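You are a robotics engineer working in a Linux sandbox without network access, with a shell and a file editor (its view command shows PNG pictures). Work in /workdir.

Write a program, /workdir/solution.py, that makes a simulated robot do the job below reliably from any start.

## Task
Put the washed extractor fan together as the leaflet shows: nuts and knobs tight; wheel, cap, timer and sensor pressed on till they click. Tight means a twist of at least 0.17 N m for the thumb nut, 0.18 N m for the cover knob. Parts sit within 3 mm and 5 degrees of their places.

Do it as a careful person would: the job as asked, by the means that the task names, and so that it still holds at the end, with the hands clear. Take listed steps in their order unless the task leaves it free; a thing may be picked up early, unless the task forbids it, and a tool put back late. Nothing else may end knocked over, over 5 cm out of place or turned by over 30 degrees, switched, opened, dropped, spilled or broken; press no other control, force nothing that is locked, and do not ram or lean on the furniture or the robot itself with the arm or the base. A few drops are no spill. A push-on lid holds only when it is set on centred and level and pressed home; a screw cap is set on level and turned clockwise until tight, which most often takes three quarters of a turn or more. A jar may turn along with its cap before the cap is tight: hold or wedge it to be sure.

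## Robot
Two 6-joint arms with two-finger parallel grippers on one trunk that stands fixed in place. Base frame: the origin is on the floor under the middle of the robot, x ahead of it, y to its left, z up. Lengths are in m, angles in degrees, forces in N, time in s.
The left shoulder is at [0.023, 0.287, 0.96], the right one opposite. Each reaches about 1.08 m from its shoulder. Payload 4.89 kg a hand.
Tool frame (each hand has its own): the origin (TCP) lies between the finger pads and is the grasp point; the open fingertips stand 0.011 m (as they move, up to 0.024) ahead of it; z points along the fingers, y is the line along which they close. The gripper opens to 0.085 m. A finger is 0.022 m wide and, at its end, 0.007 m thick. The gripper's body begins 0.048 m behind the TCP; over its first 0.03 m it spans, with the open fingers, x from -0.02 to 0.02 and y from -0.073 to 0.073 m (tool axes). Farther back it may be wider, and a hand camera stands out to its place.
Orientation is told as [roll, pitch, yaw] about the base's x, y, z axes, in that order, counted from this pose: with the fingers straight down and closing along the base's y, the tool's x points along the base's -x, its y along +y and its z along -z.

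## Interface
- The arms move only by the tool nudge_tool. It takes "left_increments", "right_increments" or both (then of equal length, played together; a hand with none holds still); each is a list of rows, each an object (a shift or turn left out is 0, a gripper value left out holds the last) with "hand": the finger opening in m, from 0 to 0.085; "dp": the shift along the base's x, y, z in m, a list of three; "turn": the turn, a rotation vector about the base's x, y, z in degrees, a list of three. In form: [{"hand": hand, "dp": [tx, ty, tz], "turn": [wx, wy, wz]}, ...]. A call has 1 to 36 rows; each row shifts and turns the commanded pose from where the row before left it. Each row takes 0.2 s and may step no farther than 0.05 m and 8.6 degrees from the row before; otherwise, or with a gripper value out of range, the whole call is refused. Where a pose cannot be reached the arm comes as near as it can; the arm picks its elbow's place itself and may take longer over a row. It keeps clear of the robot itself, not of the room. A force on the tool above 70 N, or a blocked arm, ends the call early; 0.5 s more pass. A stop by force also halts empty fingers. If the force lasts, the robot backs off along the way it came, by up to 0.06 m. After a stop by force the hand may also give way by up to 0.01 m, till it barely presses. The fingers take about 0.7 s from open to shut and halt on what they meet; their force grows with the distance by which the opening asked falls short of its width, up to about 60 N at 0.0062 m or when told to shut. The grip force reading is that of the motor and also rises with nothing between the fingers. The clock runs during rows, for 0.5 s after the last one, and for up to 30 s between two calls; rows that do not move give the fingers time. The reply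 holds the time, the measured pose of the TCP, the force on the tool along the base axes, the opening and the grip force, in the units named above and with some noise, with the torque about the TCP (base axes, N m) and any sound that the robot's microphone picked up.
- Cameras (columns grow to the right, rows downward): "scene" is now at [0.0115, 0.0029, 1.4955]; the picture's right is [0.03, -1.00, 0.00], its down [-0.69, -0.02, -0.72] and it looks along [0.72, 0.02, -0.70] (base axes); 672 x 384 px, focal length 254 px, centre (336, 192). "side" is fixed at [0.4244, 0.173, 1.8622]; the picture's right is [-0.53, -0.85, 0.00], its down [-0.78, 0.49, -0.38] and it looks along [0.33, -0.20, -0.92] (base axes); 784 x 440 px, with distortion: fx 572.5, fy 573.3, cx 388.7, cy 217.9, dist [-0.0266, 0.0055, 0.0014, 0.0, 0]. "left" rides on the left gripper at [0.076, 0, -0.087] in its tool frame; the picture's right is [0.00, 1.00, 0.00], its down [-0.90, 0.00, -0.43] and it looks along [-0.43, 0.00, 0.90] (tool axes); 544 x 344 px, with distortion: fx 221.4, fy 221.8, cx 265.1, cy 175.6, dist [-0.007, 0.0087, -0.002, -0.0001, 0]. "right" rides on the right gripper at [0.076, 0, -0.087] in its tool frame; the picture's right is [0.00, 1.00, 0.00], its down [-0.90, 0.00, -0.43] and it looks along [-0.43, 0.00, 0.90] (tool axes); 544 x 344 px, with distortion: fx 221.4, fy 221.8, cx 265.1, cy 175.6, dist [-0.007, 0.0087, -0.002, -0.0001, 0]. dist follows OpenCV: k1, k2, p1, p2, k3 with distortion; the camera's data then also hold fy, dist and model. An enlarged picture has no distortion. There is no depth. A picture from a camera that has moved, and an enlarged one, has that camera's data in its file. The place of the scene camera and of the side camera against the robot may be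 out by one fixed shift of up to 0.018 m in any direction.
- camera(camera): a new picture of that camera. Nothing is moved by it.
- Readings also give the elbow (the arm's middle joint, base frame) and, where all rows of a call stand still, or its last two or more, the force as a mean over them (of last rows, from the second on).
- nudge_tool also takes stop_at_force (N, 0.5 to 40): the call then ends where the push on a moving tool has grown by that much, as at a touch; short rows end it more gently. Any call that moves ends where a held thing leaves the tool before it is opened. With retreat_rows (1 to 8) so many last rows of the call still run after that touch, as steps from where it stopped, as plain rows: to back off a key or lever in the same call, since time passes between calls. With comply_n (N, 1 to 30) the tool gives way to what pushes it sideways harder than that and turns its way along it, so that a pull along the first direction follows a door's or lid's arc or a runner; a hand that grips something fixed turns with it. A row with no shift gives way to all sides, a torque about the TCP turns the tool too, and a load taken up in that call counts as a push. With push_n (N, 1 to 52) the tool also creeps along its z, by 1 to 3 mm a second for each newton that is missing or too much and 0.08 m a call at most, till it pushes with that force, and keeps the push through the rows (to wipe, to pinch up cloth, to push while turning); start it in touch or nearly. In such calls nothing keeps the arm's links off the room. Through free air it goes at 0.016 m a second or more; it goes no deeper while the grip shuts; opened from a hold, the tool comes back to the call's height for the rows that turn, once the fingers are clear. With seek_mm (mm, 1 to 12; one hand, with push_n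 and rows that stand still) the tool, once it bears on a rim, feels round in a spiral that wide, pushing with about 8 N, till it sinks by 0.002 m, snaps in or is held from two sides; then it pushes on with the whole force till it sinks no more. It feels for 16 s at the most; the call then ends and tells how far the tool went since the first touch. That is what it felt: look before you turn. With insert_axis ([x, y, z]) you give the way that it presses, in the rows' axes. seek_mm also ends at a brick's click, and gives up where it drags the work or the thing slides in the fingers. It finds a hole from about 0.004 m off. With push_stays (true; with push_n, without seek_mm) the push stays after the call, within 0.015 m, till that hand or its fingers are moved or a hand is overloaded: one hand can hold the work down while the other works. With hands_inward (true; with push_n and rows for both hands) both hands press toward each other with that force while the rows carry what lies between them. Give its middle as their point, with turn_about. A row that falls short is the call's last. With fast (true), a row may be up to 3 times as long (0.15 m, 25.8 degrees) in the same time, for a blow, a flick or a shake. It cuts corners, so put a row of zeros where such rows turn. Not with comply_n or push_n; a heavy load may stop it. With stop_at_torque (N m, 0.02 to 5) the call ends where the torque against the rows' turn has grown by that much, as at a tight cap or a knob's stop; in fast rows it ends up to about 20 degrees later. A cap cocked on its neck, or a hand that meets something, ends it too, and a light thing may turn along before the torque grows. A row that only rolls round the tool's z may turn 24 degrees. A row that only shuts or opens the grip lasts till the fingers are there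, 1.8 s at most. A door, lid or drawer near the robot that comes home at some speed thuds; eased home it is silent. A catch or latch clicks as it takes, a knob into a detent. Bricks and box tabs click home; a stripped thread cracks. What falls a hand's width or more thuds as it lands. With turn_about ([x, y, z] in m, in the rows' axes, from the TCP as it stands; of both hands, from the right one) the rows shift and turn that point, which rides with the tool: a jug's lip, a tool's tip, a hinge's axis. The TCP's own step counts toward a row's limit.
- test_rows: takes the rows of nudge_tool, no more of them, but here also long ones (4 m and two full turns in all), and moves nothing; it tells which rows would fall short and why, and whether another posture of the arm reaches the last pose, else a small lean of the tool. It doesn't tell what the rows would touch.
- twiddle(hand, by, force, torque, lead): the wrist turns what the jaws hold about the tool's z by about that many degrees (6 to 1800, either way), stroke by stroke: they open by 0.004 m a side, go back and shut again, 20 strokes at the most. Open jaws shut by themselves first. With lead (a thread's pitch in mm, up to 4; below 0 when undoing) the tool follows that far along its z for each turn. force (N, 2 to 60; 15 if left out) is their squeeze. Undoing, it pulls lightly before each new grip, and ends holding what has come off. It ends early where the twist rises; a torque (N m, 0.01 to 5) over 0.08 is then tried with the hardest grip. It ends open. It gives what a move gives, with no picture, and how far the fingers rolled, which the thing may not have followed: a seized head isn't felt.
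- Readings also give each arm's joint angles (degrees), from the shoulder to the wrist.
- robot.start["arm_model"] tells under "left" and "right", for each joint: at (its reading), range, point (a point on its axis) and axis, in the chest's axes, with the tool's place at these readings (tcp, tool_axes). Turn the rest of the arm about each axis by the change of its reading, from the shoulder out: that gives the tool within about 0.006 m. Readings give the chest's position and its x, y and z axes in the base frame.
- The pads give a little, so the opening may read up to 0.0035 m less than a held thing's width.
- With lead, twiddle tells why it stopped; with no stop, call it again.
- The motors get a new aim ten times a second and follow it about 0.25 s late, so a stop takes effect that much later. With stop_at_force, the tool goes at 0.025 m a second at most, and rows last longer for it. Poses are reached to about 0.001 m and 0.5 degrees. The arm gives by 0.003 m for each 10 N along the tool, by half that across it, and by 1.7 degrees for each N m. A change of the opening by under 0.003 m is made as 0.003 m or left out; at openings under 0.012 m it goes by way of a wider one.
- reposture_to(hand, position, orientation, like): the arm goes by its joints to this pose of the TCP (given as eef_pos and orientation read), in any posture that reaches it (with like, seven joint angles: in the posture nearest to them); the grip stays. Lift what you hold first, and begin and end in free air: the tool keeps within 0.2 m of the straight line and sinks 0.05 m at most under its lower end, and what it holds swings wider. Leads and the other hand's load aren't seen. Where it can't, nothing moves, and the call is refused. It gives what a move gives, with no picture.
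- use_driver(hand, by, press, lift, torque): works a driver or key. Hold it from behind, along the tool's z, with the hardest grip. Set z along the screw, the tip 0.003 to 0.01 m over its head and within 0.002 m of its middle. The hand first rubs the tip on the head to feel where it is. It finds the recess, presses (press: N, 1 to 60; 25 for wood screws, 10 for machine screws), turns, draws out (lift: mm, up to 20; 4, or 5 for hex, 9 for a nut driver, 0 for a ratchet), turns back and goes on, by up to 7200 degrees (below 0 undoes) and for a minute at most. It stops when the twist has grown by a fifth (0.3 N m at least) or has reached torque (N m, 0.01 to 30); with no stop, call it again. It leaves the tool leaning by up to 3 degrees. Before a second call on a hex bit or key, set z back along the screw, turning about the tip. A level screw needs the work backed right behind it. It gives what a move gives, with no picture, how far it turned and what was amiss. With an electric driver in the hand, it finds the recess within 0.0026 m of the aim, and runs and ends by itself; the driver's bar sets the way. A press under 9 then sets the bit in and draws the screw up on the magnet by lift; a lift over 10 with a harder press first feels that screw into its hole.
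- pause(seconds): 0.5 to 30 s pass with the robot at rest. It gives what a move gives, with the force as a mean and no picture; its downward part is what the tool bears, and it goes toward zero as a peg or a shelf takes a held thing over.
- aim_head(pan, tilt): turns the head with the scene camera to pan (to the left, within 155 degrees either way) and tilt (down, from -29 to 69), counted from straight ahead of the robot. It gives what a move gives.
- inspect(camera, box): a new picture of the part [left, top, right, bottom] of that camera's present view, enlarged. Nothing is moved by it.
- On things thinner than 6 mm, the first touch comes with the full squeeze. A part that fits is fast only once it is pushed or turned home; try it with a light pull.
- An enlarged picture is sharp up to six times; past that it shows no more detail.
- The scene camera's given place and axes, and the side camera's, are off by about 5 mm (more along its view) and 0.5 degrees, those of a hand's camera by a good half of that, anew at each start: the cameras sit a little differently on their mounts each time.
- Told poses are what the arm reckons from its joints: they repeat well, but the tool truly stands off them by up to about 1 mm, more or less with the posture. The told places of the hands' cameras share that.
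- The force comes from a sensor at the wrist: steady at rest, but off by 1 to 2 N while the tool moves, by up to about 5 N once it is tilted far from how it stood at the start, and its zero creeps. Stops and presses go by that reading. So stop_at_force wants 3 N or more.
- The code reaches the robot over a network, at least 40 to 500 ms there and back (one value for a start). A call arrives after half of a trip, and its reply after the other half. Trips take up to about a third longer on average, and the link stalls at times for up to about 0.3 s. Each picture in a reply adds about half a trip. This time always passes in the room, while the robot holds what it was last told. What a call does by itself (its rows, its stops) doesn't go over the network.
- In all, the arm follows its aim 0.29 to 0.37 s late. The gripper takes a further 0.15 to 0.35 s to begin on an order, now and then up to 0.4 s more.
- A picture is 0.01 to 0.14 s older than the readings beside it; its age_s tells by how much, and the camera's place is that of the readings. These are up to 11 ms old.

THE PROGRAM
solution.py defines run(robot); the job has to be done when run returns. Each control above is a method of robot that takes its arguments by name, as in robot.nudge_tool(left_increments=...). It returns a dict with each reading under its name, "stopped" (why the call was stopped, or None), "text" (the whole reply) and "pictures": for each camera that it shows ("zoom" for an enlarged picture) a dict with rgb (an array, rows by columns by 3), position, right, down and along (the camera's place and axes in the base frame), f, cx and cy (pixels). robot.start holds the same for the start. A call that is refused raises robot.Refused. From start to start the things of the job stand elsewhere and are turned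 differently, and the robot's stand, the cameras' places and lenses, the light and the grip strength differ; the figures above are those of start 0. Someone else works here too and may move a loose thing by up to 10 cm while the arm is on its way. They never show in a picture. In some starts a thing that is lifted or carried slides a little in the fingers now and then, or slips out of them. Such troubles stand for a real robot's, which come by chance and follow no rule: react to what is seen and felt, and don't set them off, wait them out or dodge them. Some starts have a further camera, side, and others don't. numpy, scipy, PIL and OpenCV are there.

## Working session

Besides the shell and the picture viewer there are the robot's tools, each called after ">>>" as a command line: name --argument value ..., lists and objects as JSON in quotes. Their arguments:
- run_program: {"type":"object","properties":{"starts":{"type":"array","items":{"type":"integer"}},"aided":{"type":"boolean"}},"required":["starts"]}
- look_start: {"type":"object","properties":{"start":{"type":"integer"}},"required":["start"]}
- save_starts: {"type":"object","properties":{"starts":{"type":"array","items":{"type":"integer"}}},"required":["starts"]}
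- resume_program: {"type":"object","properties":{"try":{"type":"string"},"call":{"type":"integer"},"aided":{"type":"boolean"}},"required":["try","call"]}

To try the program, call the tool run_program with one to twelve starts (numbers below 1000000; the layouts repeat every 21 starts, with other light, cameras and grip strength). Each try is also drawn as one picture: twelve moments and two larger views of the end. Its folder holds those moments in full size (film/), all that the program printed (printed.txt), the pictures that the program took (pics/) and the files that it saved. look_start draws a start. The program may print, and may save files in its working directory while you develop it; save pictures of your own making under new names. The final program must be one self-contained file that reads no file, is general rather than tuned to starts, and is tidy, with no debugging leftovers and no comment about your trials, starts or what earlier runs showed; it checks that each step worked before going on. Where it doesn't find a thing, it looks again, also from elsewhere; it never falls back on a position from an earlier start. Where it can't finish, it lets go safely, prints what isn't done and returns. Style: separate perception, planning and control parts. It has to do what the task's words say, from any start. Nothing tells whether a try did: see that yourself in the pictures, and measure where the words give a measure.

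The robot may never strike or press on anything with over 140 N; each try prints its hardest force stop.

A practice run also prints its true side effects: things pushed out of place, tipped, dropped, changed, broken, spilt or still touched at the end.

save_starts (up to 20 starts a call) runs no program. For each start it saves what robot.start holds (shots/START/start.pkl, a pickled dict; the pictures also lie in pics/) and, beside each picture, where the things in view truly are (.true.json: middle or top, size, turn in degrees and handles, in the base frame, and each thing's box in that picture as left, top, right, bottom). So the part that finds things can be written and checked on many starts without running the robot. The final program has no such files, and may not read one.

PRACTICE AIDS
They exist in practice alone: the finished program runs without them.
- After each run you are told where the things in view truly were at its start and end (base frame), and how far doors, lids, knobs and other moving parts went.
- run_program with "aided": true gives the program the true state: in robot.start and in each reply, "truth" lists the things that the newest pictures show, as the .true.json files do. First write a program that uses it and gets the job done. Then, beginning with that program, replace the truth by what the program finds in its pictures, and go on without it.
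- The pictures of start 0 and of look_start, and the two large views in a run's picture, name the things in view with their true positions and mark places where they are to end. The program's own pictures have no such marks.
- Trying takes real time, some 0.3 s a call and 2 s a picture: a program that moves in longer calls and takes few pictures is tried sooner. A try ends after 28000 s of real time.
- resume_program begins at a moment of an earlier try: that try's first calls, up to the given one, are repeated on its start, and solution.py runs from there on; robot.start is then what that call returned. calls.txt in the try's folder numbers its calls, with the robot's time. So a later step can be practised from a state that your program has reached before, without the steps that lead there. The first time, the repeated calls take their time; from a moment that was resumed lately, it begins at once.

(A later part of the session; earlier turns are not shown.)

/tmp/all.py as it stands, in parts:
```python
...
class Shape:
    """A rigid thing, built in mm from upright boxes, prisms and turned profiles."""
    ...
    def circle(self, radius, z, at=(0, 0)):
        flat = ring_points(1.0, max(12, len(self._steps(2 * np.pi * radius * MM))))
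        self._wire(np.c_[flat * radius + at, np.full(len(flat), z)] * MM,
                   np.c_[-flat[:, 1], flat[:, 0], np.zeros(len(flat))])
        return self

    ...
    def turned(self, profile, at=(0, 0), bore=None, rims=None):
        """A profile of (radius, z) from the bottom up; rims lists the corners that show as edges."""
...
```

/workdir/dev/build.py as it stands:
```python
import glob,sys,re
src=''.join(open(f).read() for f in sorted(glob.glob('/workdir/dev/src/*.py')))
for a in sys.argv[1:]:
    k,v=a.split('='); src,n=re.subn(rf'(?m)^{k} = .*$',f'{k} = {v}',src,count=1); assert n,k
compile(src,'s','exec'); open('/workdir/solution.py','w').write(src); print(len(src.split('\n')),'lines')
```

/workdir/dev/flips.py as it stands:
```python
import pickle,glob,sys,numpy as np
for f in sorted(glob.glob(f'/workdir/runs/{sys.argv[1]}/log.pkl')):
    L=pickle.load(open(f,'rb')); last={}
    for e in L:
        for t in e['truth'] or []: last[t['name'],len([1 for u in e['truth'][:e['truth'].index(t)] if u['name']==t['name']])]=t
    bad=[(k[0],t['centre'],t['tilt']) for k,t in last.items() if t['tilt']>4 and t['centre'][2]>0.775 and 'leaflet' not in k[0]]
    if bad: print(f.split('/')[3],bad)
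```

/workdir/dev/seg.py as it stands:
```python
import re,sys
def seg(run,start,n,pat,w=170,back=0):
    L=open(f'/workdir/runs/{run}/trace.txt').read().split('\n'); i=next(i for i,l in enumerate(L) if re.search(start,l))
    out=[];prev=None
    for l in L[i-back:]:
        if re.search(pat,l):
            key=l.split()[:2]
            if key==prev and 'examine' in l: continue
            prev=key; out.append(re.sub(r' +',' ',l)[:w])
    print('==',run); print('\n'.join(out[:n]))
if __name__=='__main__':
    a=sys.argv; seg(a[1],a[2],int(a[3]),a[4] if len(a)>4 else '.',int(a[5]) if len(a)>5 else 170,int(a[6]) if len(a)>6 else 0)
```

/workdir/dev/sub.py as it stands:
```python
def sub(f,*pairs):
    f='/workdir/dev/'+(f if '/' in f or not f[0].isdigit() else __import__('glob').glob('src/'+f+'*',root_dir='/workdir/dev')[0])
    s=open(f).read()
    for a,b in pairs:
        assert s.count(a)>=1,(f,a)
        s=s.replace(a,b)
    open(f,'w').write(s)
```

```bash
cd /workdir/dev; python - <<'EOF'
from sub import sub
sub('22',('''    shape = Shape(1).turned([(7.7, 0), (9, 1), (9, 31.3), (6.7, 34)], rims=[0, 3])
    for stripe in (21.6, 24.6, 27.6):
        shape.circle(9, stripe - 0.37).circle(9, stripe + 0.37)''','''    shape = Shape(1).turned([(7.7, 0), (9, 1), (9, 32), (7.05, 34)], rims=[0, 1, 3])
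    for stripe in (21.4, 24.4, 27.4):
        shape.circle(9.15, stripe - 0.37).circle(9.15, stripe + 0.37)'''))
EOF
python seg.py 032_start1 'held sensor.*1.35' 24 . 200; cd ../runs; grep -h "DONE" 03[12]_start*/trace.txt | awk '{k=$3; v=($3=="thumb")?$5:$4; s[k]=s[k]" "sprintf("%.1f",v)} END{for(k in s)print k,s[k]}'
```

```text
== 032_start1
 [61] held sensor [-0.04 0.13 -0.01 0.03 0.19 -0. ] support 0.87 share 0.33 | free [ 1.35 0.11 -2.37 0.02 -1. 0. ] 0.92
 [61] align [-0.22 -0.61] support 0.66 evidence 24.02 bias [ 1.1811 -0.2721 0. ]
 [61] left 883.20 11 {'stop_at_force': 6} [0.869 0.1286 0.8069] [ 0.1 1.1 30.2] F [0.3 0.2 1.4] T 0.00 gap 17.70 stopped in row 10: 
[61] inserted to 4.00 off [ 0.72 -0.09]
 [61] left 894.40 8 {'stop_at_force': 4} [0.8676 0.1281 0.8234] [ -0.1 -0.1 -14.7] F [-1.1 -0.5 1.5] T 0.01 gap 0.00 stopped in row 7: 
 [61] left 895.90 3 {'push_n': 18, 'insert_axis': [0, 0, -1]} [0.868 0.1277 0.8231] [ 0.2 0. -15. ] F [-1.7 0.6 17.4] T 0.02 gap 0.00
 [61] left 897.30 3 {'push_n': 26, 'insert_axis': [0, 0, -1]} [0.8681 0.1275 0.8229] [ 0.1 -0.1 -15. ] F [-3.5 0.8 25.6] T 0.00 gap 0.00
 [61] left 898.80 3 {'push_n': 34, 'insert_axis': [0, 0, -1]} [0.8676 0.1275 0.8219] [ 0.1 -0.2 -15. ] F [-5.6 -0.2 33.4] T 0.03 gap 0.00 heard: snap
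 [61] left 900.70 5 {'push_n': 3, 'insert_axis': [0, 0, -1]} [0.8672 0.1276 0.8221] [ 0.1 0.3 -15. ] F [ 0.4 -0.4 3.4] T 0.01 gap 0.00
[61] pressed to 0.10 True
 [62] align [0.04 0.21] support 0.59 evidence 34.69 bias [1.3983 0.3377 0. ]
 [62] seated sensor [ 0.01 0.35 0.35 -0.1 -0.18 -0. ] height 3.35 support 0.88 share 0.56
 [65] suspects sensor [[0.869, 0.128, 0.784]]
 [65] examine sensor [0.8683 0.1282 0.7817] down [ 0.0054 -0.0178 -0.9998] low 24.51 support 0.78 share 0.55 evidence 306.64
[65] DONE sensor 0.65 936.60
[65] plan timer right cost 7.92 gap 46.00 grasp [ 26.94 -36.05 0. 36.77] to [ 0.73 -0.16 0.74] [ 31.82 31.82 0. -45. ] False
 [66] confirm timer score 0.92 shown 1.00 support 0.81 share 1.00 moved [-0.51 0.25]
 [67] measure timer support 0.92 share 0.84 moved [-0.26 -0.28] turn -179.76
[67] plan timer right cost 7.57 gap 46.00 grasp [ 0. 0. 0. 36.94] to [ 0.7153 -0.1515 0.753 ] [ 0. 0. 0. -30.] False
 [68] measure timer support 0.92 share 0.84 moved [0.13 0.07] turn 0.14
 [68] right 964.60 9 {'stop_at_force': 5} [ 0.734 -0.1286 0.7656] [-0.1 -0.2 37.2] F [ 0.3 -0.1 0.5] T 0.03 gap 46.50
 [69] held timer [-0.15 0.04 0.18 -0.01 -0.03 -0.07] support 0.96 share 0.67 | free [-0.33 0.04 0.48 -0.04 -0. -0.06] 0.97
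 [69] right 975.50 9 {'stop_at_force': 3.5} [ 0.7357 -0.1642 0.7658] [ -0.2 -0.3 -30.4] F [0.7 0.3 1.1] T 0.00 gap 36.00 stopped in row 9: 
[69] plan timer right cost 7.93 gap 46.00 grasp [ 22.5 38.97 0. -30. ] to [ 0.73 -0.16 0.74] [-22.5 -38.97 0. -30. ] False
cap  1.0 1.0 1.1 1.1 1.0 1.0 1.1 1.1 0.9 1.0 1.1 1.1 1.2 1.1 1.1 1.1 1.0 1.1 1.2 1.1 1.0
wheel  -0.9 -0.5 -1.2 -0.7 -1.0 -0.5 -0.3 -0.3 -0.6 -1.0 -0.9 -1.0 -0.7 -1.3 -1.5 -0.4 -0.4 -1.3 -1.1 -0.7 -1.4
motor  0.8 0.6 0.6 0.7 0.6 0.5 1.8 0.3 1.1 1.0 0.6 0.6 0.1 1.4 -0.1 0.6 0.6 -0.8 0.5 1.6 1.3 1.1 0.8 0.7
timer  1.4 0.7 0.5 0.9 1.0 0.5 1.2 1.4 0.8 0.7 0.9 -0.2 1.6 0.2 0.1 1.0 0.2 0.0 0.6 0.2
thumb  0.5 -0.2 0.6 0.2 0.5 0.8 0.0 0.2 0.1 0.8 -0.4 0.7 -0.5 0.2 -0.2 0.8 0.2 0.6 -0.6 -0.2 -1.8 0.3 -1.6 0.0 -0.7 -0.7 -0.0 0.6 0.3 0.4 -0.5 -0.2 -0.8 0.7 0.3 0.1 -0.0 -0.4 0.2 0.2 0.3 -1.3 0.4 -0.4 0.3 -0.3
sensor  1.0 1.0 0.9 1.1 1.7 1.0 1.1 0.9 1.9 1.1 0.9 0.7 0.7 0.8 0.8 0.9 2.0 0.9 -0.6 -1.1
knob  -0.2 -0.2 -0.0 0.3 -1.0 -1.2 -0.5 -0.3 -0.3 -0.4 0.5 -0.4 -0.0 0.3 -0.1 0.0 -0.0 -0.8 -0.1 0.1 -1.1 0.0 -2.9 -0.3 -0.7 -0.0 -0.9 -0.2 0.0 -1.0 0.2 0.6 -0.5 -0.1 0.0 -0.3 -0.6 -0.4 -0.1 -0.5
filter  0.7 0.8 0.8 1.3 0.8 0.9 0.8 1.2 0.4 0.4 0.8 0.7 0.8 0.6 0.2 1.0 0.4 0.8 0.9 0.6
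cover  -0.1 0.2 0.1 0.6 0.5 0.3 0.1 0.0 0.2 0.1 0.2 0.2 0.2 0.3 0.2 0.0 0.6 0.1 0.5 0.4
```

```bash
cd /workdir/dev; python build.py ATTEMPTS=8; (nohup python mc.py move 0 400 > /tmp/mc_move.txt 2>&1 &)
```

```text
2365 lines
```

>>> run_program --starts '[3,15,46,27,31,33,35,37,39,40,55,59]' --aided true

```text
start 3: the program ran to its end; ended at 1448 s after 508 calls; force stops 0; side effects: none; picture: runs/033_start3/film.png
truly, at the start (base frame, m): fan motor middle [0.939, -0.2, 0.784], turned 68.0 degrees; filter cassette middle [0.745, -0.253, 0.765], turned -126.0 degrees; fan cover middle [0.779, 0.287, 0.798], turned 134.0 degrees; thumb nut middle [0.93, -0.395, 0.746], turned -75.0 degrees; thumb nut middle [0.629, -0.279, 0.746], turned -5.0 degrees; blower wheel middle [0.931, -0.052, 0.756], turned 155.0 degrees; shaft cap middle [0.652, -0.497, 0.746], turned 90.0 degrees; timer module middle [0.74, -0.326, 0.753], turned 161.0 degrees; humidity sensor middle [0.658, -0.084, 0.749], turned 0.0 degrees; cover knob middle [0.624, -0.035, 0.75], turned 137.0 degrees; cover knob middle [0.603, 0.306, 0.75], turned -24.0 degrees
truly, at the end (base frame, m): fan motor middle [0.765, -0.033, 0.808], turned 90.0 degrees; filter cassette middle [0.727, -0.102, 0.789], turned -90.0 degrees; fan cover middle [0.766, -0.049, 0.822], turned 90.0 degrees; thumb nut middle [0.723, -0.034, 0.803], turned -98.0 degrees; thumb nut middle [0.807, -0.034, 0.803], turned 12.0 degrees; blower wheel middle [0.765, -0.033, 0.829], turned 155.0 degrees; shaft cap middle [0.765, -0.033, 0.851], turned 120.0 degrees; timer module middle [0.815, -0.11, 0.781], turned -90.0 degrees; humidity sensor middle [0.817, 0.028, 0.781], turned 162.0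 degrees; cover knob middle [0.765, 0.042, 0.873], turned 141.0 degrees; cover knob middle [0.765, -0.142, 0.873], turned -90.0 degrees
Trying again: the thumb nut is not where it was
Trying again: something slipped from the right hand
real 1473 cpu 90

start 15: the program ran to its end; ended at 1296 s after 473 calls; force stops 0; side effects: none; picture: runs/033_start15/film.png
truly, at the start (base frame, m): fan motor middle [0.737, -0.53, 0.784], turned -92.0 degrees; filter cassette middle [0.787, -0.458, 0.765], turned -42.0 degrees; fan cover middle [0.867, 0.264, 0.798], turned 107.0 degrees; thumb nut middle [0.721, -0.227, 0.746], turned -54.0 degrees; thumb nut middle [0.748, -0.113, 0.746], turned 69.0 degrees; blower wheel middle [0.939, -0.435, 0.756], turned 7.0 degrees; shaft cap middle [0.858, -0.495, 0.746], turned 123.0 degrees; timer module middle [0.836, -0.3, 0.753], turned 2.0 degrees; humidity sensor middle [0.893, -0.254, 0.749], turned 92.0 degrees; cover knob middle [0.763, 0.098, 0.75], turned 119.0 degrees; cover knob middle [0.718, 0.23, 0.75], turned -36.0 degrees
truly, at the end (base frame, m): fan motor middle [0.865, -0.084, 0.808], turned -90.0 degrees; filter cassette middle [0.828, -0.151, 0.789], turned 90.0 degrees; fan cover middle [0.865, -0.099, 0.822], turned 90.0 degrees; thumb nut middle [0.823, -0.084, 0.803], turned -69.0 degrees; thumb nut middle [0.907, -0.084, 0.803], turned 43.0 degrees; blower wheel middle [0.865, -0.084, 0.829], turned 88.0 degrees; shaft cap middle [0.865, -0.084, 0.851], turned 78.0 degrees; timer module middle [0.915, -0.16, 0.781], turned -90.0 degrees; humidity sensor middle [0.917, -0.022, 0.781], turned -138.0 degrees; cover knob middle [0.865, -0.008, 0.873], turned 107.0 degrees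; cover knob middle [0.865, -0.192, 0.873], turned -101.0 degrees
Trying again: something slipped from the right hand
real 1467 cpu 86

start 46: the program ran to its end; ended at 1508 s after 519 calls; force stops 0; side effects: none; picture: runs/033_start46/film.png
truly, at the start (base frame, m): fan motor middle [0.735, -0.402, 0.784], turned 133.0 degrees; filter cassette middle [0.827, -0.109, 0.765], turned -42.0 degrees; fan cover middle [0.909, 0.293, 0.798], turned 167.0 degrees; thumb nut middle [0.894, -0.33, 0.746], turned -148.0 degrees; thumb nut middle [0.718, -0.287, 0.746], turned 129.0 degrees; blower wheel middle [0.924, -0.215, 0.756], turned 143.0 degrees; shaft cap middle [0.739, -0.103, 0.746], turned 120.0 degrees; timer module middle [0.676, 0.063, 0.753], turned 50.0 degrees; humidity sensor middle [1.012, -0.064, 0.749], turned -67.0 degrees; cover knob middle [0.695, 0.297, 0.75], turned 101.0 degrees; cover knob middle [0.689, 0.236, 0.75], turned -39.0 degrees
truly, at the end (base frame, m): fan motor middle [0.815, 0.066, 0.808], turned 90.0 degrees; filter cassette middle [0.778, -0.001, 0.789], turned 90.0 degrees; fan cover middle [0.814, 0.05, 0.822], turned 90.0 degrees; thumb nut middle [0.773, 0.066, 0.803], turned -143.0 degrees; thumb nut middle [0.857, 0.066, 0.803], turned 153.0 degrees; blower wheel middle [0.815, 0.066, 0.829], turned 173.0 degrees; shaft cap middle [0.815, 0.066, 0.851], turned -133.0 degrees; timer module middle [0.865, -0.01, 0.781], turned -90.0 degrees; humidity sensor middle [0.867, 0.128, 0.781], turned -91.0 degrees; cover knob middle [0.815, -0.042, 0.873], turned 51.0 degrees; cover knob middle [0.815, 0.142, 0.873], turned -82.0 degrees
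Trying again: the cap is not where it was
Trying again: something slipped from the right hand
real 1519 cpu 82

start 27: the program ran to its end; ended at 1219 s after 438 calls; force stops 0; side effects: none; picture: runs/033_start27/film.png
truly, at the start (base frame, m): fan motor middle [0.913, 0.004, 0.784], turned -2.0 degrees; filter cassette middle [0.683, -0.271, 0.765], turned -60.0 degrees; fan cover middle [0.791, 0.294, 0.798], turned 98.0 degrees; thumb nut middle [0.63, 0.029, 0.746], turned -177.0 degrees; thumb nut middle [0.923, -0.079, 0.746], turned 6.0 degrees; blower wheel middle [0.644, -0.149, 0.756], turned 123.0 degrees; shaft cap middle [0.744, -0.179, 0.746], turned 169.0 degrees; timer module middle [0.819, -0.305, 0.753], turned -169.0 degrees; humidity sensor middle [0.622, -0.295, 0.749], turned -74.0 degrees; cover knob middle [0.624, 0.217, 0.75], turned 170.0 degrees; cover knob middle [0.662, 0.377, 0.75], turned -98.0 degrees
truly, at the end (base frame, m): fan motor middle [0.765, 0.016, 0.808], turned 90.0 degrees; filter cassette middle [0.727, -0.052, 0.789], turned 90.0 degrees; fan cover middle [0.765, 0.0, 0.822], turned 90.0 degrees; thumb nut middle [0.723, 0.016, 0.803], turned 142.0 degrees; thumb nut middle [0.807, 0.016, 0.803], turned -15.0 degrees; blower wheel middle [0.765, 0.016, 0.829], turned 138.0 degrees; shaft cap middle [0.765, 0.016, 0.851], turned 124.0 degrees; timer module middle [0.815, -0.06, 0.781], turned -90.0 degrees; humidity sensor middle [0.817, 0.078, 0.781], turned -107.0 degrees; cover knob middle [0.765, 0.092, 0.873], turned 139.0 degrees; cover knob middle [0.765, -0.092, 0.873], turned -152.0 degrees
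real 1261 cpu 64

start 31: the program ran to its end; ended at 1614 s after 558 calls; force stops 0; side effects: none; picture: runs/033_start31/film.png
truly, at the start (base frame, m): fan motor middle [0.959, -0.228, 0.784], turned -13.0 degrees; filter cassette middle [0.744, -0.375, 0.765], turned -109.0 degrees; fan cover middle [0.84, 0.271, 0.798], turned -18.0 degrees; thumb nut middle [0.918, 0.002, 0.746], turned -134.0 degrees; thumb nut middle [0.686, -0.338, 0.746], turned -180.0 degrees; blower wheel middle [0.722, -0.215, 0.756], turned 147.0 degrees; shaft cap middle [0.758, -0.438, 0.746], turned 40.0 degrees; timer module middle [0.621, 0.016, 0.753], turned 17.0 degrees; humidity sensor middle [0.696, -0.478, 0.749], turned -105.0 degrees; cover knob middle [0.616, 0.156, 0.75], turned 4.0 degrees; cover knob middle [0.645, 0.224, 0.75], turned 23.0 degrees
truly, at the end (base frame, m): fan motor middle [0.765, 0.016, 0.808], turned 90.0 degrees; filter cassette middle [0.727, -0.052, 0.789], turned -90.0 degrees; fan cover middle [0.765, 0.0, 0.822], turned -90.0 degrees; thumb nut middle [0.807, 0.016, 0.803], turned -136.0 degrees; thumb nut middle [0.723, 0.016, 0.803], turned -172.0 degrees; blower wheel middle [0.765, 0.016, 0.829], turned 162.0 degrees; shaft cap middle [0.765, 0.016, 0.851], turned 67.0 degrees; timer module middle [0.815, -0.06, 0.781], turned 90.0 degrees; humidity sensor middle [0.817, 0.078, 0.781], turned -97.0 degrees; cover knob middle [0.765, 0.092, 0.873], turned -25.0 degrees; cover knob middle [0.765, -0.092, 0.873], turned -25.0 degrees
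Trying again: the cap is not where it was
Trying again: something slipped from the left hand
Trying again: something slipped from the right hand
real 1601 cpu 104

start 33: the program ran to its end; ended at 1277 s after 448 calls; force stops 0; side effects: none; picture: runs/033_start33/film.png
truly, at the start (base frame, m): fan motor middle [0.907, -0.049, 0.784], turned 130.0 degrees; filter cassette middle [0.734, -0.426, 0.765], turned 155.0 degrees; fan cover middle [0.836, 0.367, 0.798], turned -80.0 degrees; thumb nut middle [0.593, 0.017, 0.746], turned -24.0 degrees; thumb nut middle [0.628, -0.267, 0.746], turned -7.0 degrees; blower wheel middle [0.913, -0.268, 0.756], turned -34.0 degrees; shaft cap middle [0.814, -0.316, 0.746], turned 76.0 degrees; timer module middle [0.767, -0.254, 0.753], turned 42.0 degrees; humidity sensor middle [0.629, -0.045, 0.749], turned 117.0 degrees; cover knob middle [0.692, -0.175, 0.75], turned -152.0 degrees; cover knob middle [0.624, 0.206, 0.75], turned 45.0 degrees
truly, at the end (base frame, m): fan motor middle [0.765, 0.017, 0.808], turned 90.0 degrees; filter cassette middle [0.727, -0.052, 0.789], turned -90.0 degrees; fan cover middle [0.765, 0.0, 0.822], turned -90.0 degrees; thumb nut middle [0.807, 0.016, 0.803], turned -46.0 degrees; thumb nut middle [0.723, 0.016, 0.803], turned -22.0 degrees; blower wheel middle [0.765, 0.017, 0.829], turned -19.0 degrees; shaft cap middle [0.764, 0.017, 0.851], turned 92.0 degrees; timer module middle [0.815, -0.06, 0.781], turned -89.0 degrees; humidity sensor middle [0.817, 0.078, 0.781], turned 45.0 degrees; cover knob middle [0.765, -0.092, 0.873], turned -169.0 degrees; cover knob middle [0.765, 0.092, 0.873], turned 20.0 degrees
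real 1313 cpu 66

start 35: the program ran to its end; ended at 1735 s after 565 calls; force stops 0; side effects: none; picture: runs/033_start35/film.png
truly, at the start (base frame, m): fan motor middle [0.749, -0.333, 0.784], turned 59.0 degrees; filter cassette middle [0.738, -0.515, 0.765], turned 44.0 degrees; fan cover middle [0.792, 0.238, 0.798], turned -13.0 degrees; thumb nut middle [0.916, -0.278, 0.746], turned 150.0 degrees; thumb nut middle [0.617, -0.353, 0.746], turned 45.0 degrees; blower wheel middle [0.915, -0.432, 0.756], turned 6.0 degrees; shaft cap middle [0.572, -0.296, 0.746], turned -107.0 degrees; timer module middle [0.619, -0.172, 0.753], turned -49.0 degrees; humidity sensor middle [0.654, -0.063, 0.749], turned -134.0 degrees; cover knob middle [0.673, 0.088, 0.75], turned -38.0 degrees; cover knob middle [0.604, -0.1, 0.75], turned -172.0 degrees
truly, at the end (base frame, m): fan motor middle [0.765, -0.084, 0.808], turned 90.0 degrees; filter cassette middle [0.727, -0.152, 0.789], turned -90.0 degrees; fan cover middle [0.764, -0.1, 0.822], turned -90.0 degrees; thumb nut middle [0.807, -0.084, 0.803], turned 133.0 degrees; thumb nut middle [0.723, -0.084, 0.803], turned 29.0 degrees; blower wheel middle [0.765, -0.084, 0.829], turned 32.0 degrees; shaft cap middle [0.765, -0.084, 0.851], turned -92.0 degrees; timer module middle [0.815, -0.16, 0.781], turned -90.0 degrees; humidity sensor middle [0.817, -0.022, 0.781], turned 165.0 degrees; cover knob middle [0.765, -0.008, 0.873], turned -73.0 degrees; cover knob middle [0.765, -0.192, 0.873], turned 145.0 degrees
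Trying again: something slipped from the right hand
real 1718 cpu 119

start 37: the program ran to its end; ended at 1277 s after 462 calls; force stops 0; side effects: none; picture: runs/033_start37/film.png
truly, at the start (base frame, m): fan motor middle [0.901, -0.175, 0.784], turned -58.0 degrees; filter cassette middle [0.861, -0.363, 0.765], turned -104.0 degrees; fan cover middle [0.888, 0.283, 0.798], turned 165.0 degrees; thumb nut middle [0.645, -0.322, 0.746], turned -2.0 degrees; thumb nut middle [0.786, -0.227, 0.746], turned 163.0 degrees; blower wheel middle [0.717, -0.544, 0.756], turned 128.0 degrees; shaft cap middle [0.61, -0.16, 0.746], turned -83.0 degrees; timer module middle [0.781, -0.381, 0.753], turned -151.0 degrees; humidity sensor middle [0.716, -0.236, 0.749], turned 3.0 degrees; cover knob middle [0.676, 0.187, 0.75], turned -119.0 degrees; cover knob middle [0.946, -0.025, 0.75], turned 18.0 degrees
truly, at the end (base frame, m): fan motor middle [0.765, -0.035, 0.808], turned -90.0 degrees; filter cassette middle [0.726, -0.102, 0.789], turned -90.0 degrees; fan cover middle [0.765, -0.05, 0.822], turned 90.0 degrees; thumb nut middle [0.723, -0.034, 0.803], turned -29.0 degrees; thumb nut middle [0.807, -0.034, 0.803], turned 164.0 degrees; blower wheel middle [0.765, -0.035, 0.829], turned 157.0 degrees; shaft cap middle [0.765, -0.035, 0.851], turned -85.0 degrees; timer module middle [0.815, -0.11, 0.781], turned -90.0 degrees; humidity sensor middle [0.817, 0.028, 0.781], turned -132.0 degrees; cover knob middle [0.765, 0.042, 0.873], turned -128.0 degrees; cover knob middle [0.765, -0.142, 0.873], turned -47.0 degrees
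real 1303 cpu 71

start 39: the program ran to its end; ended at 1351 s after 470 calls; force stops 0; side effects: none; picture: runs/033_start39/film.png
truly, at the start (base frame, m): fan motor middle [0.75, -0.116, 0.784], turned -74.0 degrees; filter cassette middle [0.644, -0.069, 0.765], turned 85.0 degrees; fan cover middle [0.804, 0.478, 0.798], turned -5.0 degrees; thumb nut middle [0.671, -0.349, 0.746], turned -70.0 degrees; thumb nut middle [0.77, -0.046, 0.746], turned 100.0 degrees; blower wheel middle [0.968, 0.077, 0.756], turned -111.0 degrees; shaft cap middle [0.883, -0.278, 0.746], turned -142.0 degrees; timer module middle [0.905, -0.208, 0.753], turned 34.0 degrees; humidity sensor middle [0.632, -0.254, 0.749], turned -152.0 degrees; cover knob middle [0.63, 0.083, 0.75], turned 161.0 degrees; cover knob middle [0.668, 0.277, 0.75], turned -83.0 degrees
truly, at the end (base frame, m): fan motor middle [0.765, 0.116, 0.808], turned -90.0 degrees; filter cassette middle [0.727, 0.049, 0.789], turned 90.0 degrees; fan cover middle [0.765, 0.1, 0.822], turned -90.0 degrees; thumb nut middle [0.723, 0.116, 0.803], turned -80.0 degrees; thumb nut middle [0.807, 0.116, 0.803], turned -29.0 degrees; blower wheel middle [0.765, 0.116, 0.829], turned -111.0 degrees; shaft cap middle [0.765, 0.116, 0.851], turned -172.0 degrees; timer module middle [0.815, 0.04, 0.781], turned -90.0 degrees; humidity sensor middle [0.817, 0.178, 0.781], turned 74.0 degrees; cover knob middle [0.765, 0.008, 0.873], turned 114.0 degrees; cover knob middle [0.765, 0.192, 0.873], turned -99.0 degrees
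real 1362 cpu 80

start 40: the program ran to its end; ended at 1804 s after 630 calls; force stops 0; side effects: none; picture: runs/033_start40/film.png
truly, at the start (base frame, m): fan motor middle [0.895, -0.093, 0.784], turned -24.0 degrees; filter cassette middle [0.61, -0.133, 0.765], turned 177.0 degrees; fan cover middle [0.775, 0.416, 0.798], turned -91.0 degrees; thumb nut middle [0.747, -0.234, 0.746], turned -123.0 degrees; thumb nut middle [0.669, -0.061, 0.746], turned -32.0 degrees; blower wheel middle [0.908, -0.294, 0.756], turned 164.0 degrees; shaft cap middle [0.626, -0.364, 0.746], turned 68.0 degrees; timer module middle [0.624, 0.009, 0.753], turned 53.0 degrees; humidity sensor middle [0.616, -0.218, 0.749], turned 6.0 degrees; cover knob middle [0.645, 0.078, 0.75], turned 144.0 degrees; cover knob middle [0.617, 0.136, 0.75], turned -60.0 degrees
truly, at the end (base frame, m): fan motor middle [0.766, 0.116, 0.808], turned -90.0 degrees; filter cassette middle [0.727, 0.047, 0.789], turned -90.0 degrees; fan cover middle [0.764, 0.099, 0.822], turned 90.0 degrees; thumb nut middle [0.723, 0.116, 0.803], turned -89.0 degrees; thumb nut middle [0.807, 0.116, 0.803], turned -46.0 degrees; blower wheel middle [0.766, 0.116, 0.829], turned -165.0 degrees; shaft cap middle [0.766, 0.116, 0.851], turned 112.0 degrees; timer module middle [0.815, 0.04, 0.781], turned 90.0 degrees; humidity sensor middle [0.817, 0.178, 0.781], turned -74.0 degrees; cover knob middle [0.765, 0.008, 0.873], turned 83.0 degrees; cover knob middle [0.765, 0.192, 0.873], turned -49.0 degrees
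Trying again: something slipped from the right hand
Trying again: something slipped from the right hand
Trying again: the filter is not where it was
real 1723 cpu 134

start 55: the program ran to its end; ended at 1565 s after 533 calls; force stops 0; side effects: none; picture: runs/033_start55/film.png
truly, at the start (base frame, m): fan motor middle [0.95, -0.077, 0.784], turned 159.0 degrees; filter cassette middle [0.658, -0.094, 0.765], turned 59.0 degrees; fan cover middle [0.819, 0.425, 0.798], turned 163.0 degrees; thumb nut middle [0.605, -0.024, 0.746], turned 23.0 degrees; thumb nut middle [0.708, -0.321, 0.746], turned 165.0 degrees; blower wheel middle [0.899, -0.317, 0.756], turned -128.0 degrees; shaft cap middle [0.73, -0.169, 0.746], turned -108.0 degrees; timer module middle [0.899, 0.141, 0.753], turned -169.0 degrees; humidity sensor middle [0.876, -0.165, 0.749], turned -82.0 degrees; cover knob middle [0.728, 0.258, 0.75], turned 180.0 degrees; cover knob middle [0.633, 0.108, 0.75], turned -52.0 degrees
truly, at the end (base frame, m): fan motor middle [0.765, 0.116, 0.808], turned 90.0 degrees; filter cassette middle [0.726, 0.048, 0.789], turned 90.0 degrees; fan cover middle [0.764, 0.1, 0.822], turned 89.0 degrees; thumb nut middle [0.807, 0.116, 0.803], turned 14.0 degrees; thumb nut middle [0.723, 0.116, 0.803], turned 155.0 degrees; blower wheel middle [0.765, 0.116, 0.829], turned -98.0 degrees; shaft cap middle [0.765, 0.116, 0.851], turned -34.0 degrees; timer module middle [0.815, 0.04, 0.781], turned -90.0 degrees; humidity sensor middle [0.817, 0.178, 0.781], turned -105.0 degrees; cover knob middle [0.765, 0.192, 0.873], turned -130.0 degrees; cover knob middle [0.765, 0.008, 0.873], turned -78.0 degrees
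Trying again: the cap is not where it was
Trying again: something slipped from the left hand
real 1590 cpu 107

start 59: the program ran to its end; ended at 1341 s after 487 calls; force stops 0; side effects: none; picture: runs/033_start59/film.png
truly, at the start (base frame, m): fan motor middle [0.933, 0.017, 0.784], turned 86.0 degrees; filter cassette middle [0.599, -0.233, 0.765], turned 38.0 degrees; fan cover middle [0.774, 0.297, 0.798], turned 94.0 degrees; thumb nut middle [0.871, -0.285, 0.746], turned -156.0 degrees; thumb nut middle [0.884, -0.204, 0.746], turned 140.0 degrees; blower wheel middle [0.738, -0.21, 0.756], turned -25.0 degrees; shaft cap middle [0.669, -0.006, 0.746], turned 151.0 degrees; timer module middle [0.691, -0.442, 0.753], turned 111.0 degrees; humidity sensor middle [0.799, -0.33, 0.749], turned 12.0 degrees; cover knob middle [0.638, 0.306, 0.75], turned -139.0 degrees; cover knob middle [0.607, 0.156, 0.75], turned -50.0 degrees
truly, at the end (base frame, m): fan motor middle [0.764, 0.016, 0.808], turned 90.0 degrees; filter cassette middle [0.727, -0.052, 0.789], turned 90.0 degrees; fan cover middle [0.765, 0.001, 0.822], turned 90.0 degrees; thumb nut middle [0.723, 0.016, 0.803], turned -176.0 degrees; thumb nut middle [0.807, 0.016, 0.803], turned 132.0 degrees; blower wheel middle [0.764, 0.016, 0.829], turned 5.0 degrees; shaft cap middle [0.764, 0.016, 0.851], turned -179.0 degrees; timer module middle [0.815, -0.06, 0.781], turned -90.0 degrees; humidity sensor middle [0.817, 0.078, 0.781], turned -99.0 degrees; cover knob middle [0.765, -0.092, 0.873], turned 170.0 degrees; cover knob middle [0.765, 0.092, 0.873], turned -87.0 degrees
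real 1384 cpu 87
```

```bash
cd /workdir/dev; python flips.py '033*'; grep -h "twist" ../runs/033_start*/trace.txt | awk '{printf "%s ",$3}'; echo; grep -c "heard: snap\|heard:.*click" ../runs/033_start*/trace.txt; grep -h "pressed to" ../runs/033_start*/trace.txt | awk '{printf "%s:%s ",$4,$5}'; echo; cat /tmp/mc_move.txt | cut -c1-200
```

```text
0.30 0.35 0.52 0.53 0.37 0.43 0.38 0.54 0.42 0.39 0.59 0.49 0.42 0.51 0.45 0.45 0.41 0.40 0.58 0.57 0.35 0.43 0.49 0.55 0.37 0.32 0.45 0.36 0.39 0.32 0.44 0.45 0.26 0.40 0.49 0.19 0.48 0.53 0.45 0.40 0.51 0.51 0.34 0.41 0.52 0.45 0.40 0.39 0.52 0.49 
../runs/033_start15/trace.txt:4
../runs/033_start27/trace.txt:4
../runs/033_start3/trace.txt:4
../runs/033_start31/trace.txt:4
../runs/033_start33/trace.txt:4
../runs/033_start35/trace.txt:4
../runs/033_start37/trace.txt:4
../runs/033_start39/trace.txt:4
../runs/033_start40/trace.txt:4
../runs/033_start46/trace.txt:4
../runs/033_start55/trace.txt:4
../runs/033_start59/trace.txt:4
0.50:True 0.80:True 1.20:True 0.10:True 0.20:True 0.00:True 0.20:True 0.60:True -0.20:True 0.10:True 0.40:True -0.10:True 0.10:True 0.50:True 0.00:True 0.30:True 0.80:True 0.10:True 0.30:True 0.50:True 0.10:True 0.80:True 0.70:True 0.30:True 0.20:True 0.60:True -0.00:True 0.40:True 0.60:True 0.20:True 0.40:True 0.60:True -0.10:True 0.10:True 0.40:True -0.00:True 
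25 5 sensor [ 1.025 -0.081] [ 0.21  -0.031] -0  DRAG r30 [-0.02  0.  ] 0s r20/20:9.5 r45/45:9.9 l10/10:2.5
136 16 knob [0.999 0.   ] [0.234 0.05 ] -1  DRAG l45 [-0.035  0.02 ] 1s l20/20:4.2
204 4 cover [0.972 0.298] [0.157 0.249] -1  DRAG l10 [-0.035  0.02 ] 0s l0/0:0.7
233 13 thumb nut [0.661 0.043] [-0.105 -0.056] -1  DRAG l0 [-0.04  0.  ] 2s l0/0:0.5
389 9 thumb nut [0.977 0.133] [0.212 0.083] -1  DRAG l30 [-0.017 -0.01 ] 1s l10/10:3.7
move 400 fails 0 667s
```

```bash
cd /workdir/dev; grep -l "Error" ../runs/0[23]*/printed.txt | head -20; grep -h "heard" ../runs/03*/trace.txt | grep -o "heard: [a-z ,]*" | sort | uniq -c; cat src/00_head.py src/01_trace.py src/02_debug.py src/10_geometry.py src/38_eye.py; cat build.py
```

```text
      1 heard: pop
    161 heard: snap
     19 heard: thud
      4 heard: thud, thud
      2 heard: thud, thud, thud
"""Puts the extractor fan together as its leaflet shows.

The parts of the program, in their order:
  geometry and models  what the fan's parts and the gripper look like
  perception           finding and measuring them in the pictures of the hand cameras
  planning             reach, clearance, grasps and paths
  control              moving the arms, and the skills built on that
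  the job              the leaflet's steps, each one checked
"""

import math
import re
from collections import namedtuple
from dataclasses import dataclass, field
from functools import cached_property, lru_cache, partial
from itertools import product

import cv2
import numpy as np
from scipy.spatial import ConvexHull
from scipy.spatial.transform import Rotation


class Setback(Exception):
    """A step did not go as planned."""


TRACE = 2
LOG = []
_print = print
def print(*a): LOG.append(' '.join(map(str, a))); _print(*a)
def trace(level, *items):
    if level <= TRACE:
        LOG.append(' '.join(map(str, ('  ' * level + f'[{len(SHOTS) - 1}]', *(f'{i:.2f}' if isinstance(i, (float, np.floating)) else np.array2string(i, precision=4 if np.abs(i).max() < 1.5 and i.size == 3 else 2, suppress_small=True, max_line_width=200) if isinstance(i, np.ndarray) else i for i in items)))))
import pickle, time
STEPS = 99
SHOTS = []
class Recorder:
    def __init__(self, robot): self._r = robot
    def __getattr__(self, name):
        f = getattr(self._r, name)
        if name not in ('camera', 'inspect'): return f
        def g(**k):
            r = f(**k); TRUTH[0] = r.get('truth'); return r
        return g
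TRUTH = [None]


# ======================================================================================
# Geometry: poses are 4 x 4 matrices, lengths are in m, angles in degrees
# ======================================================================================

MM = 0.001
UP = np.array([0.0, 0.0, 1.0])
TOOL_DOWN = np.diag([-1.0, 1.0, -1.0])


def unit(v):
    v = np.asarray(v, float)
    return v / np.maximum(np.linalg.norm(v, axis=-1, keepdims=True), 1e-12)


def turn(vector):
    """The rotation matrix of a rotation vector."""
    return cv2.Rodrigues(np.radians(np.asarray(vector, float)))[0]


def turn_vector(rotation):
    return Rotation.from_matrix(rotation).as_rotvec(degrees=True)


def rot_x(angle):
    return turn([angle, 0, 0])


def rot_y(angle):
    return turn([0, angle, 0])


def rot_z(angle):
    return turn([0, 0, angle])


def pose(position=(0, 0, 0), rotation=None):
    result = np.eye(4)
    result[:3, 3] = position
    if rotation is not None:
        result[:3, :3] = rotation
    return result


def inverse(frame):
    return pose(-frame[:3, :3].T @ frame[:3, 3], frame[:3, :3].T)


def apply(frame, points):
    return np.asarray(points, float) @ frame[:3, :3].T + frame[:3, 3]


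def shifted(frame, shift):
    return pose(frame[:3, 3] + shift, frame[:3, :3])


def small_pose(six):
    """The pose of a shift in mm and a rotation vector."""
    return pose(np.asarray(six[:3]) * MM, turn(six[3:6]))


def wrap(angle, period=360.0):
    return (angle + period / 2) % period - period / 2


def heading(vector):
    return math.degrees(math.atan2(vector[1], vector[0]))


def angle_between(a, b):
    return math.degrees(math.acos(np.clip(unit(a) @ unit(b), -1, 1)))


def swing(a, b):
    """The least rotation that takes one direction to another."""
    axis = np.cross(a, b)
    return turn(unit(axis if np.linalg.norm(axis) > 1e-9 else np.roll(a, 1)) * angle_between(a, b))


def turned_about(frame, point, rotation):
    return pose(point + rotation @ (frame[:3, 3] - point), rotation @ frame[:3, :3])


def tool_rotation(yaw, pitch=0.0):
    """Fingers down, then pitched about their closing line and turned about the vertical."""
    return rot_z(yaw) @ rot_y(pitch) @ TOOL_DOWN


class Eye:
    """The camera on one hand, with what is known of its errors: how it is mounted, how it sees
    the table's green, and the bias by which the hand stands off its told place."""

    def __init__(self, robot, arm):
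        self.robot, self.arm = robot, arm
        self.mount, self.bias = CAMERA_MOUNT, np.zeros(3)
        self.lens = self._picture(robot.start["pictures"][arm.side])
        self.table = table_colour(self.lens)

    def _picture(self, data):
        return Picture(data, self.arm.reading("eef_pos"), self.arm.gap, self)

    def wide(self):
        picture = self._picture(self.robot.camera(camera=self.arm.side)["pictures"][self.arm.side])
        table = table_colour(picture)
        self.table = self.table if table is None else table
        return picture

    def zoom(self, points, margin):
        """An enlarged picture of some points and so much round them."""
        size = self.lens.size
        seen = apply(inverse(self.arm.tool @ self.mount), points)
        pixels = np.clip(self.lens.project(seen), 0, size)
        extent = np.ptp(pixels, axis=0) + 2 * margin * self.lens.f / max(np.median(seen[:, 2]), 0.05)
        half = size / 2 * np.clip((extent / size).max(), 1 / 6, 1)
        middle = np.clip((pixels.min(0) + pixels.max(0)) / 2, half, size - half)
        box = [int(round(edge)) for edge in (*(middle - half), *(middle + half))]
        return self._picture(self.robot.inspect(camera=self.arm.side, box=box)["pictures"]["zoom"])
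import glob,sys,re
src=''.join(open(f).read() for f in sorted(glob.glob('/workdir/dev/src/*.py')))
for a in sys.argv[1:]:
    k,v=a.split('='); src,n=re.subn(rf'(?m)^{k} = .*$',f'{k} = {v}',src,count=1); assert n,k
compile(src,'s','exec'); open('/workdir/solution.py','w').write(src); print(len(src.split('\n')),'lines')
```

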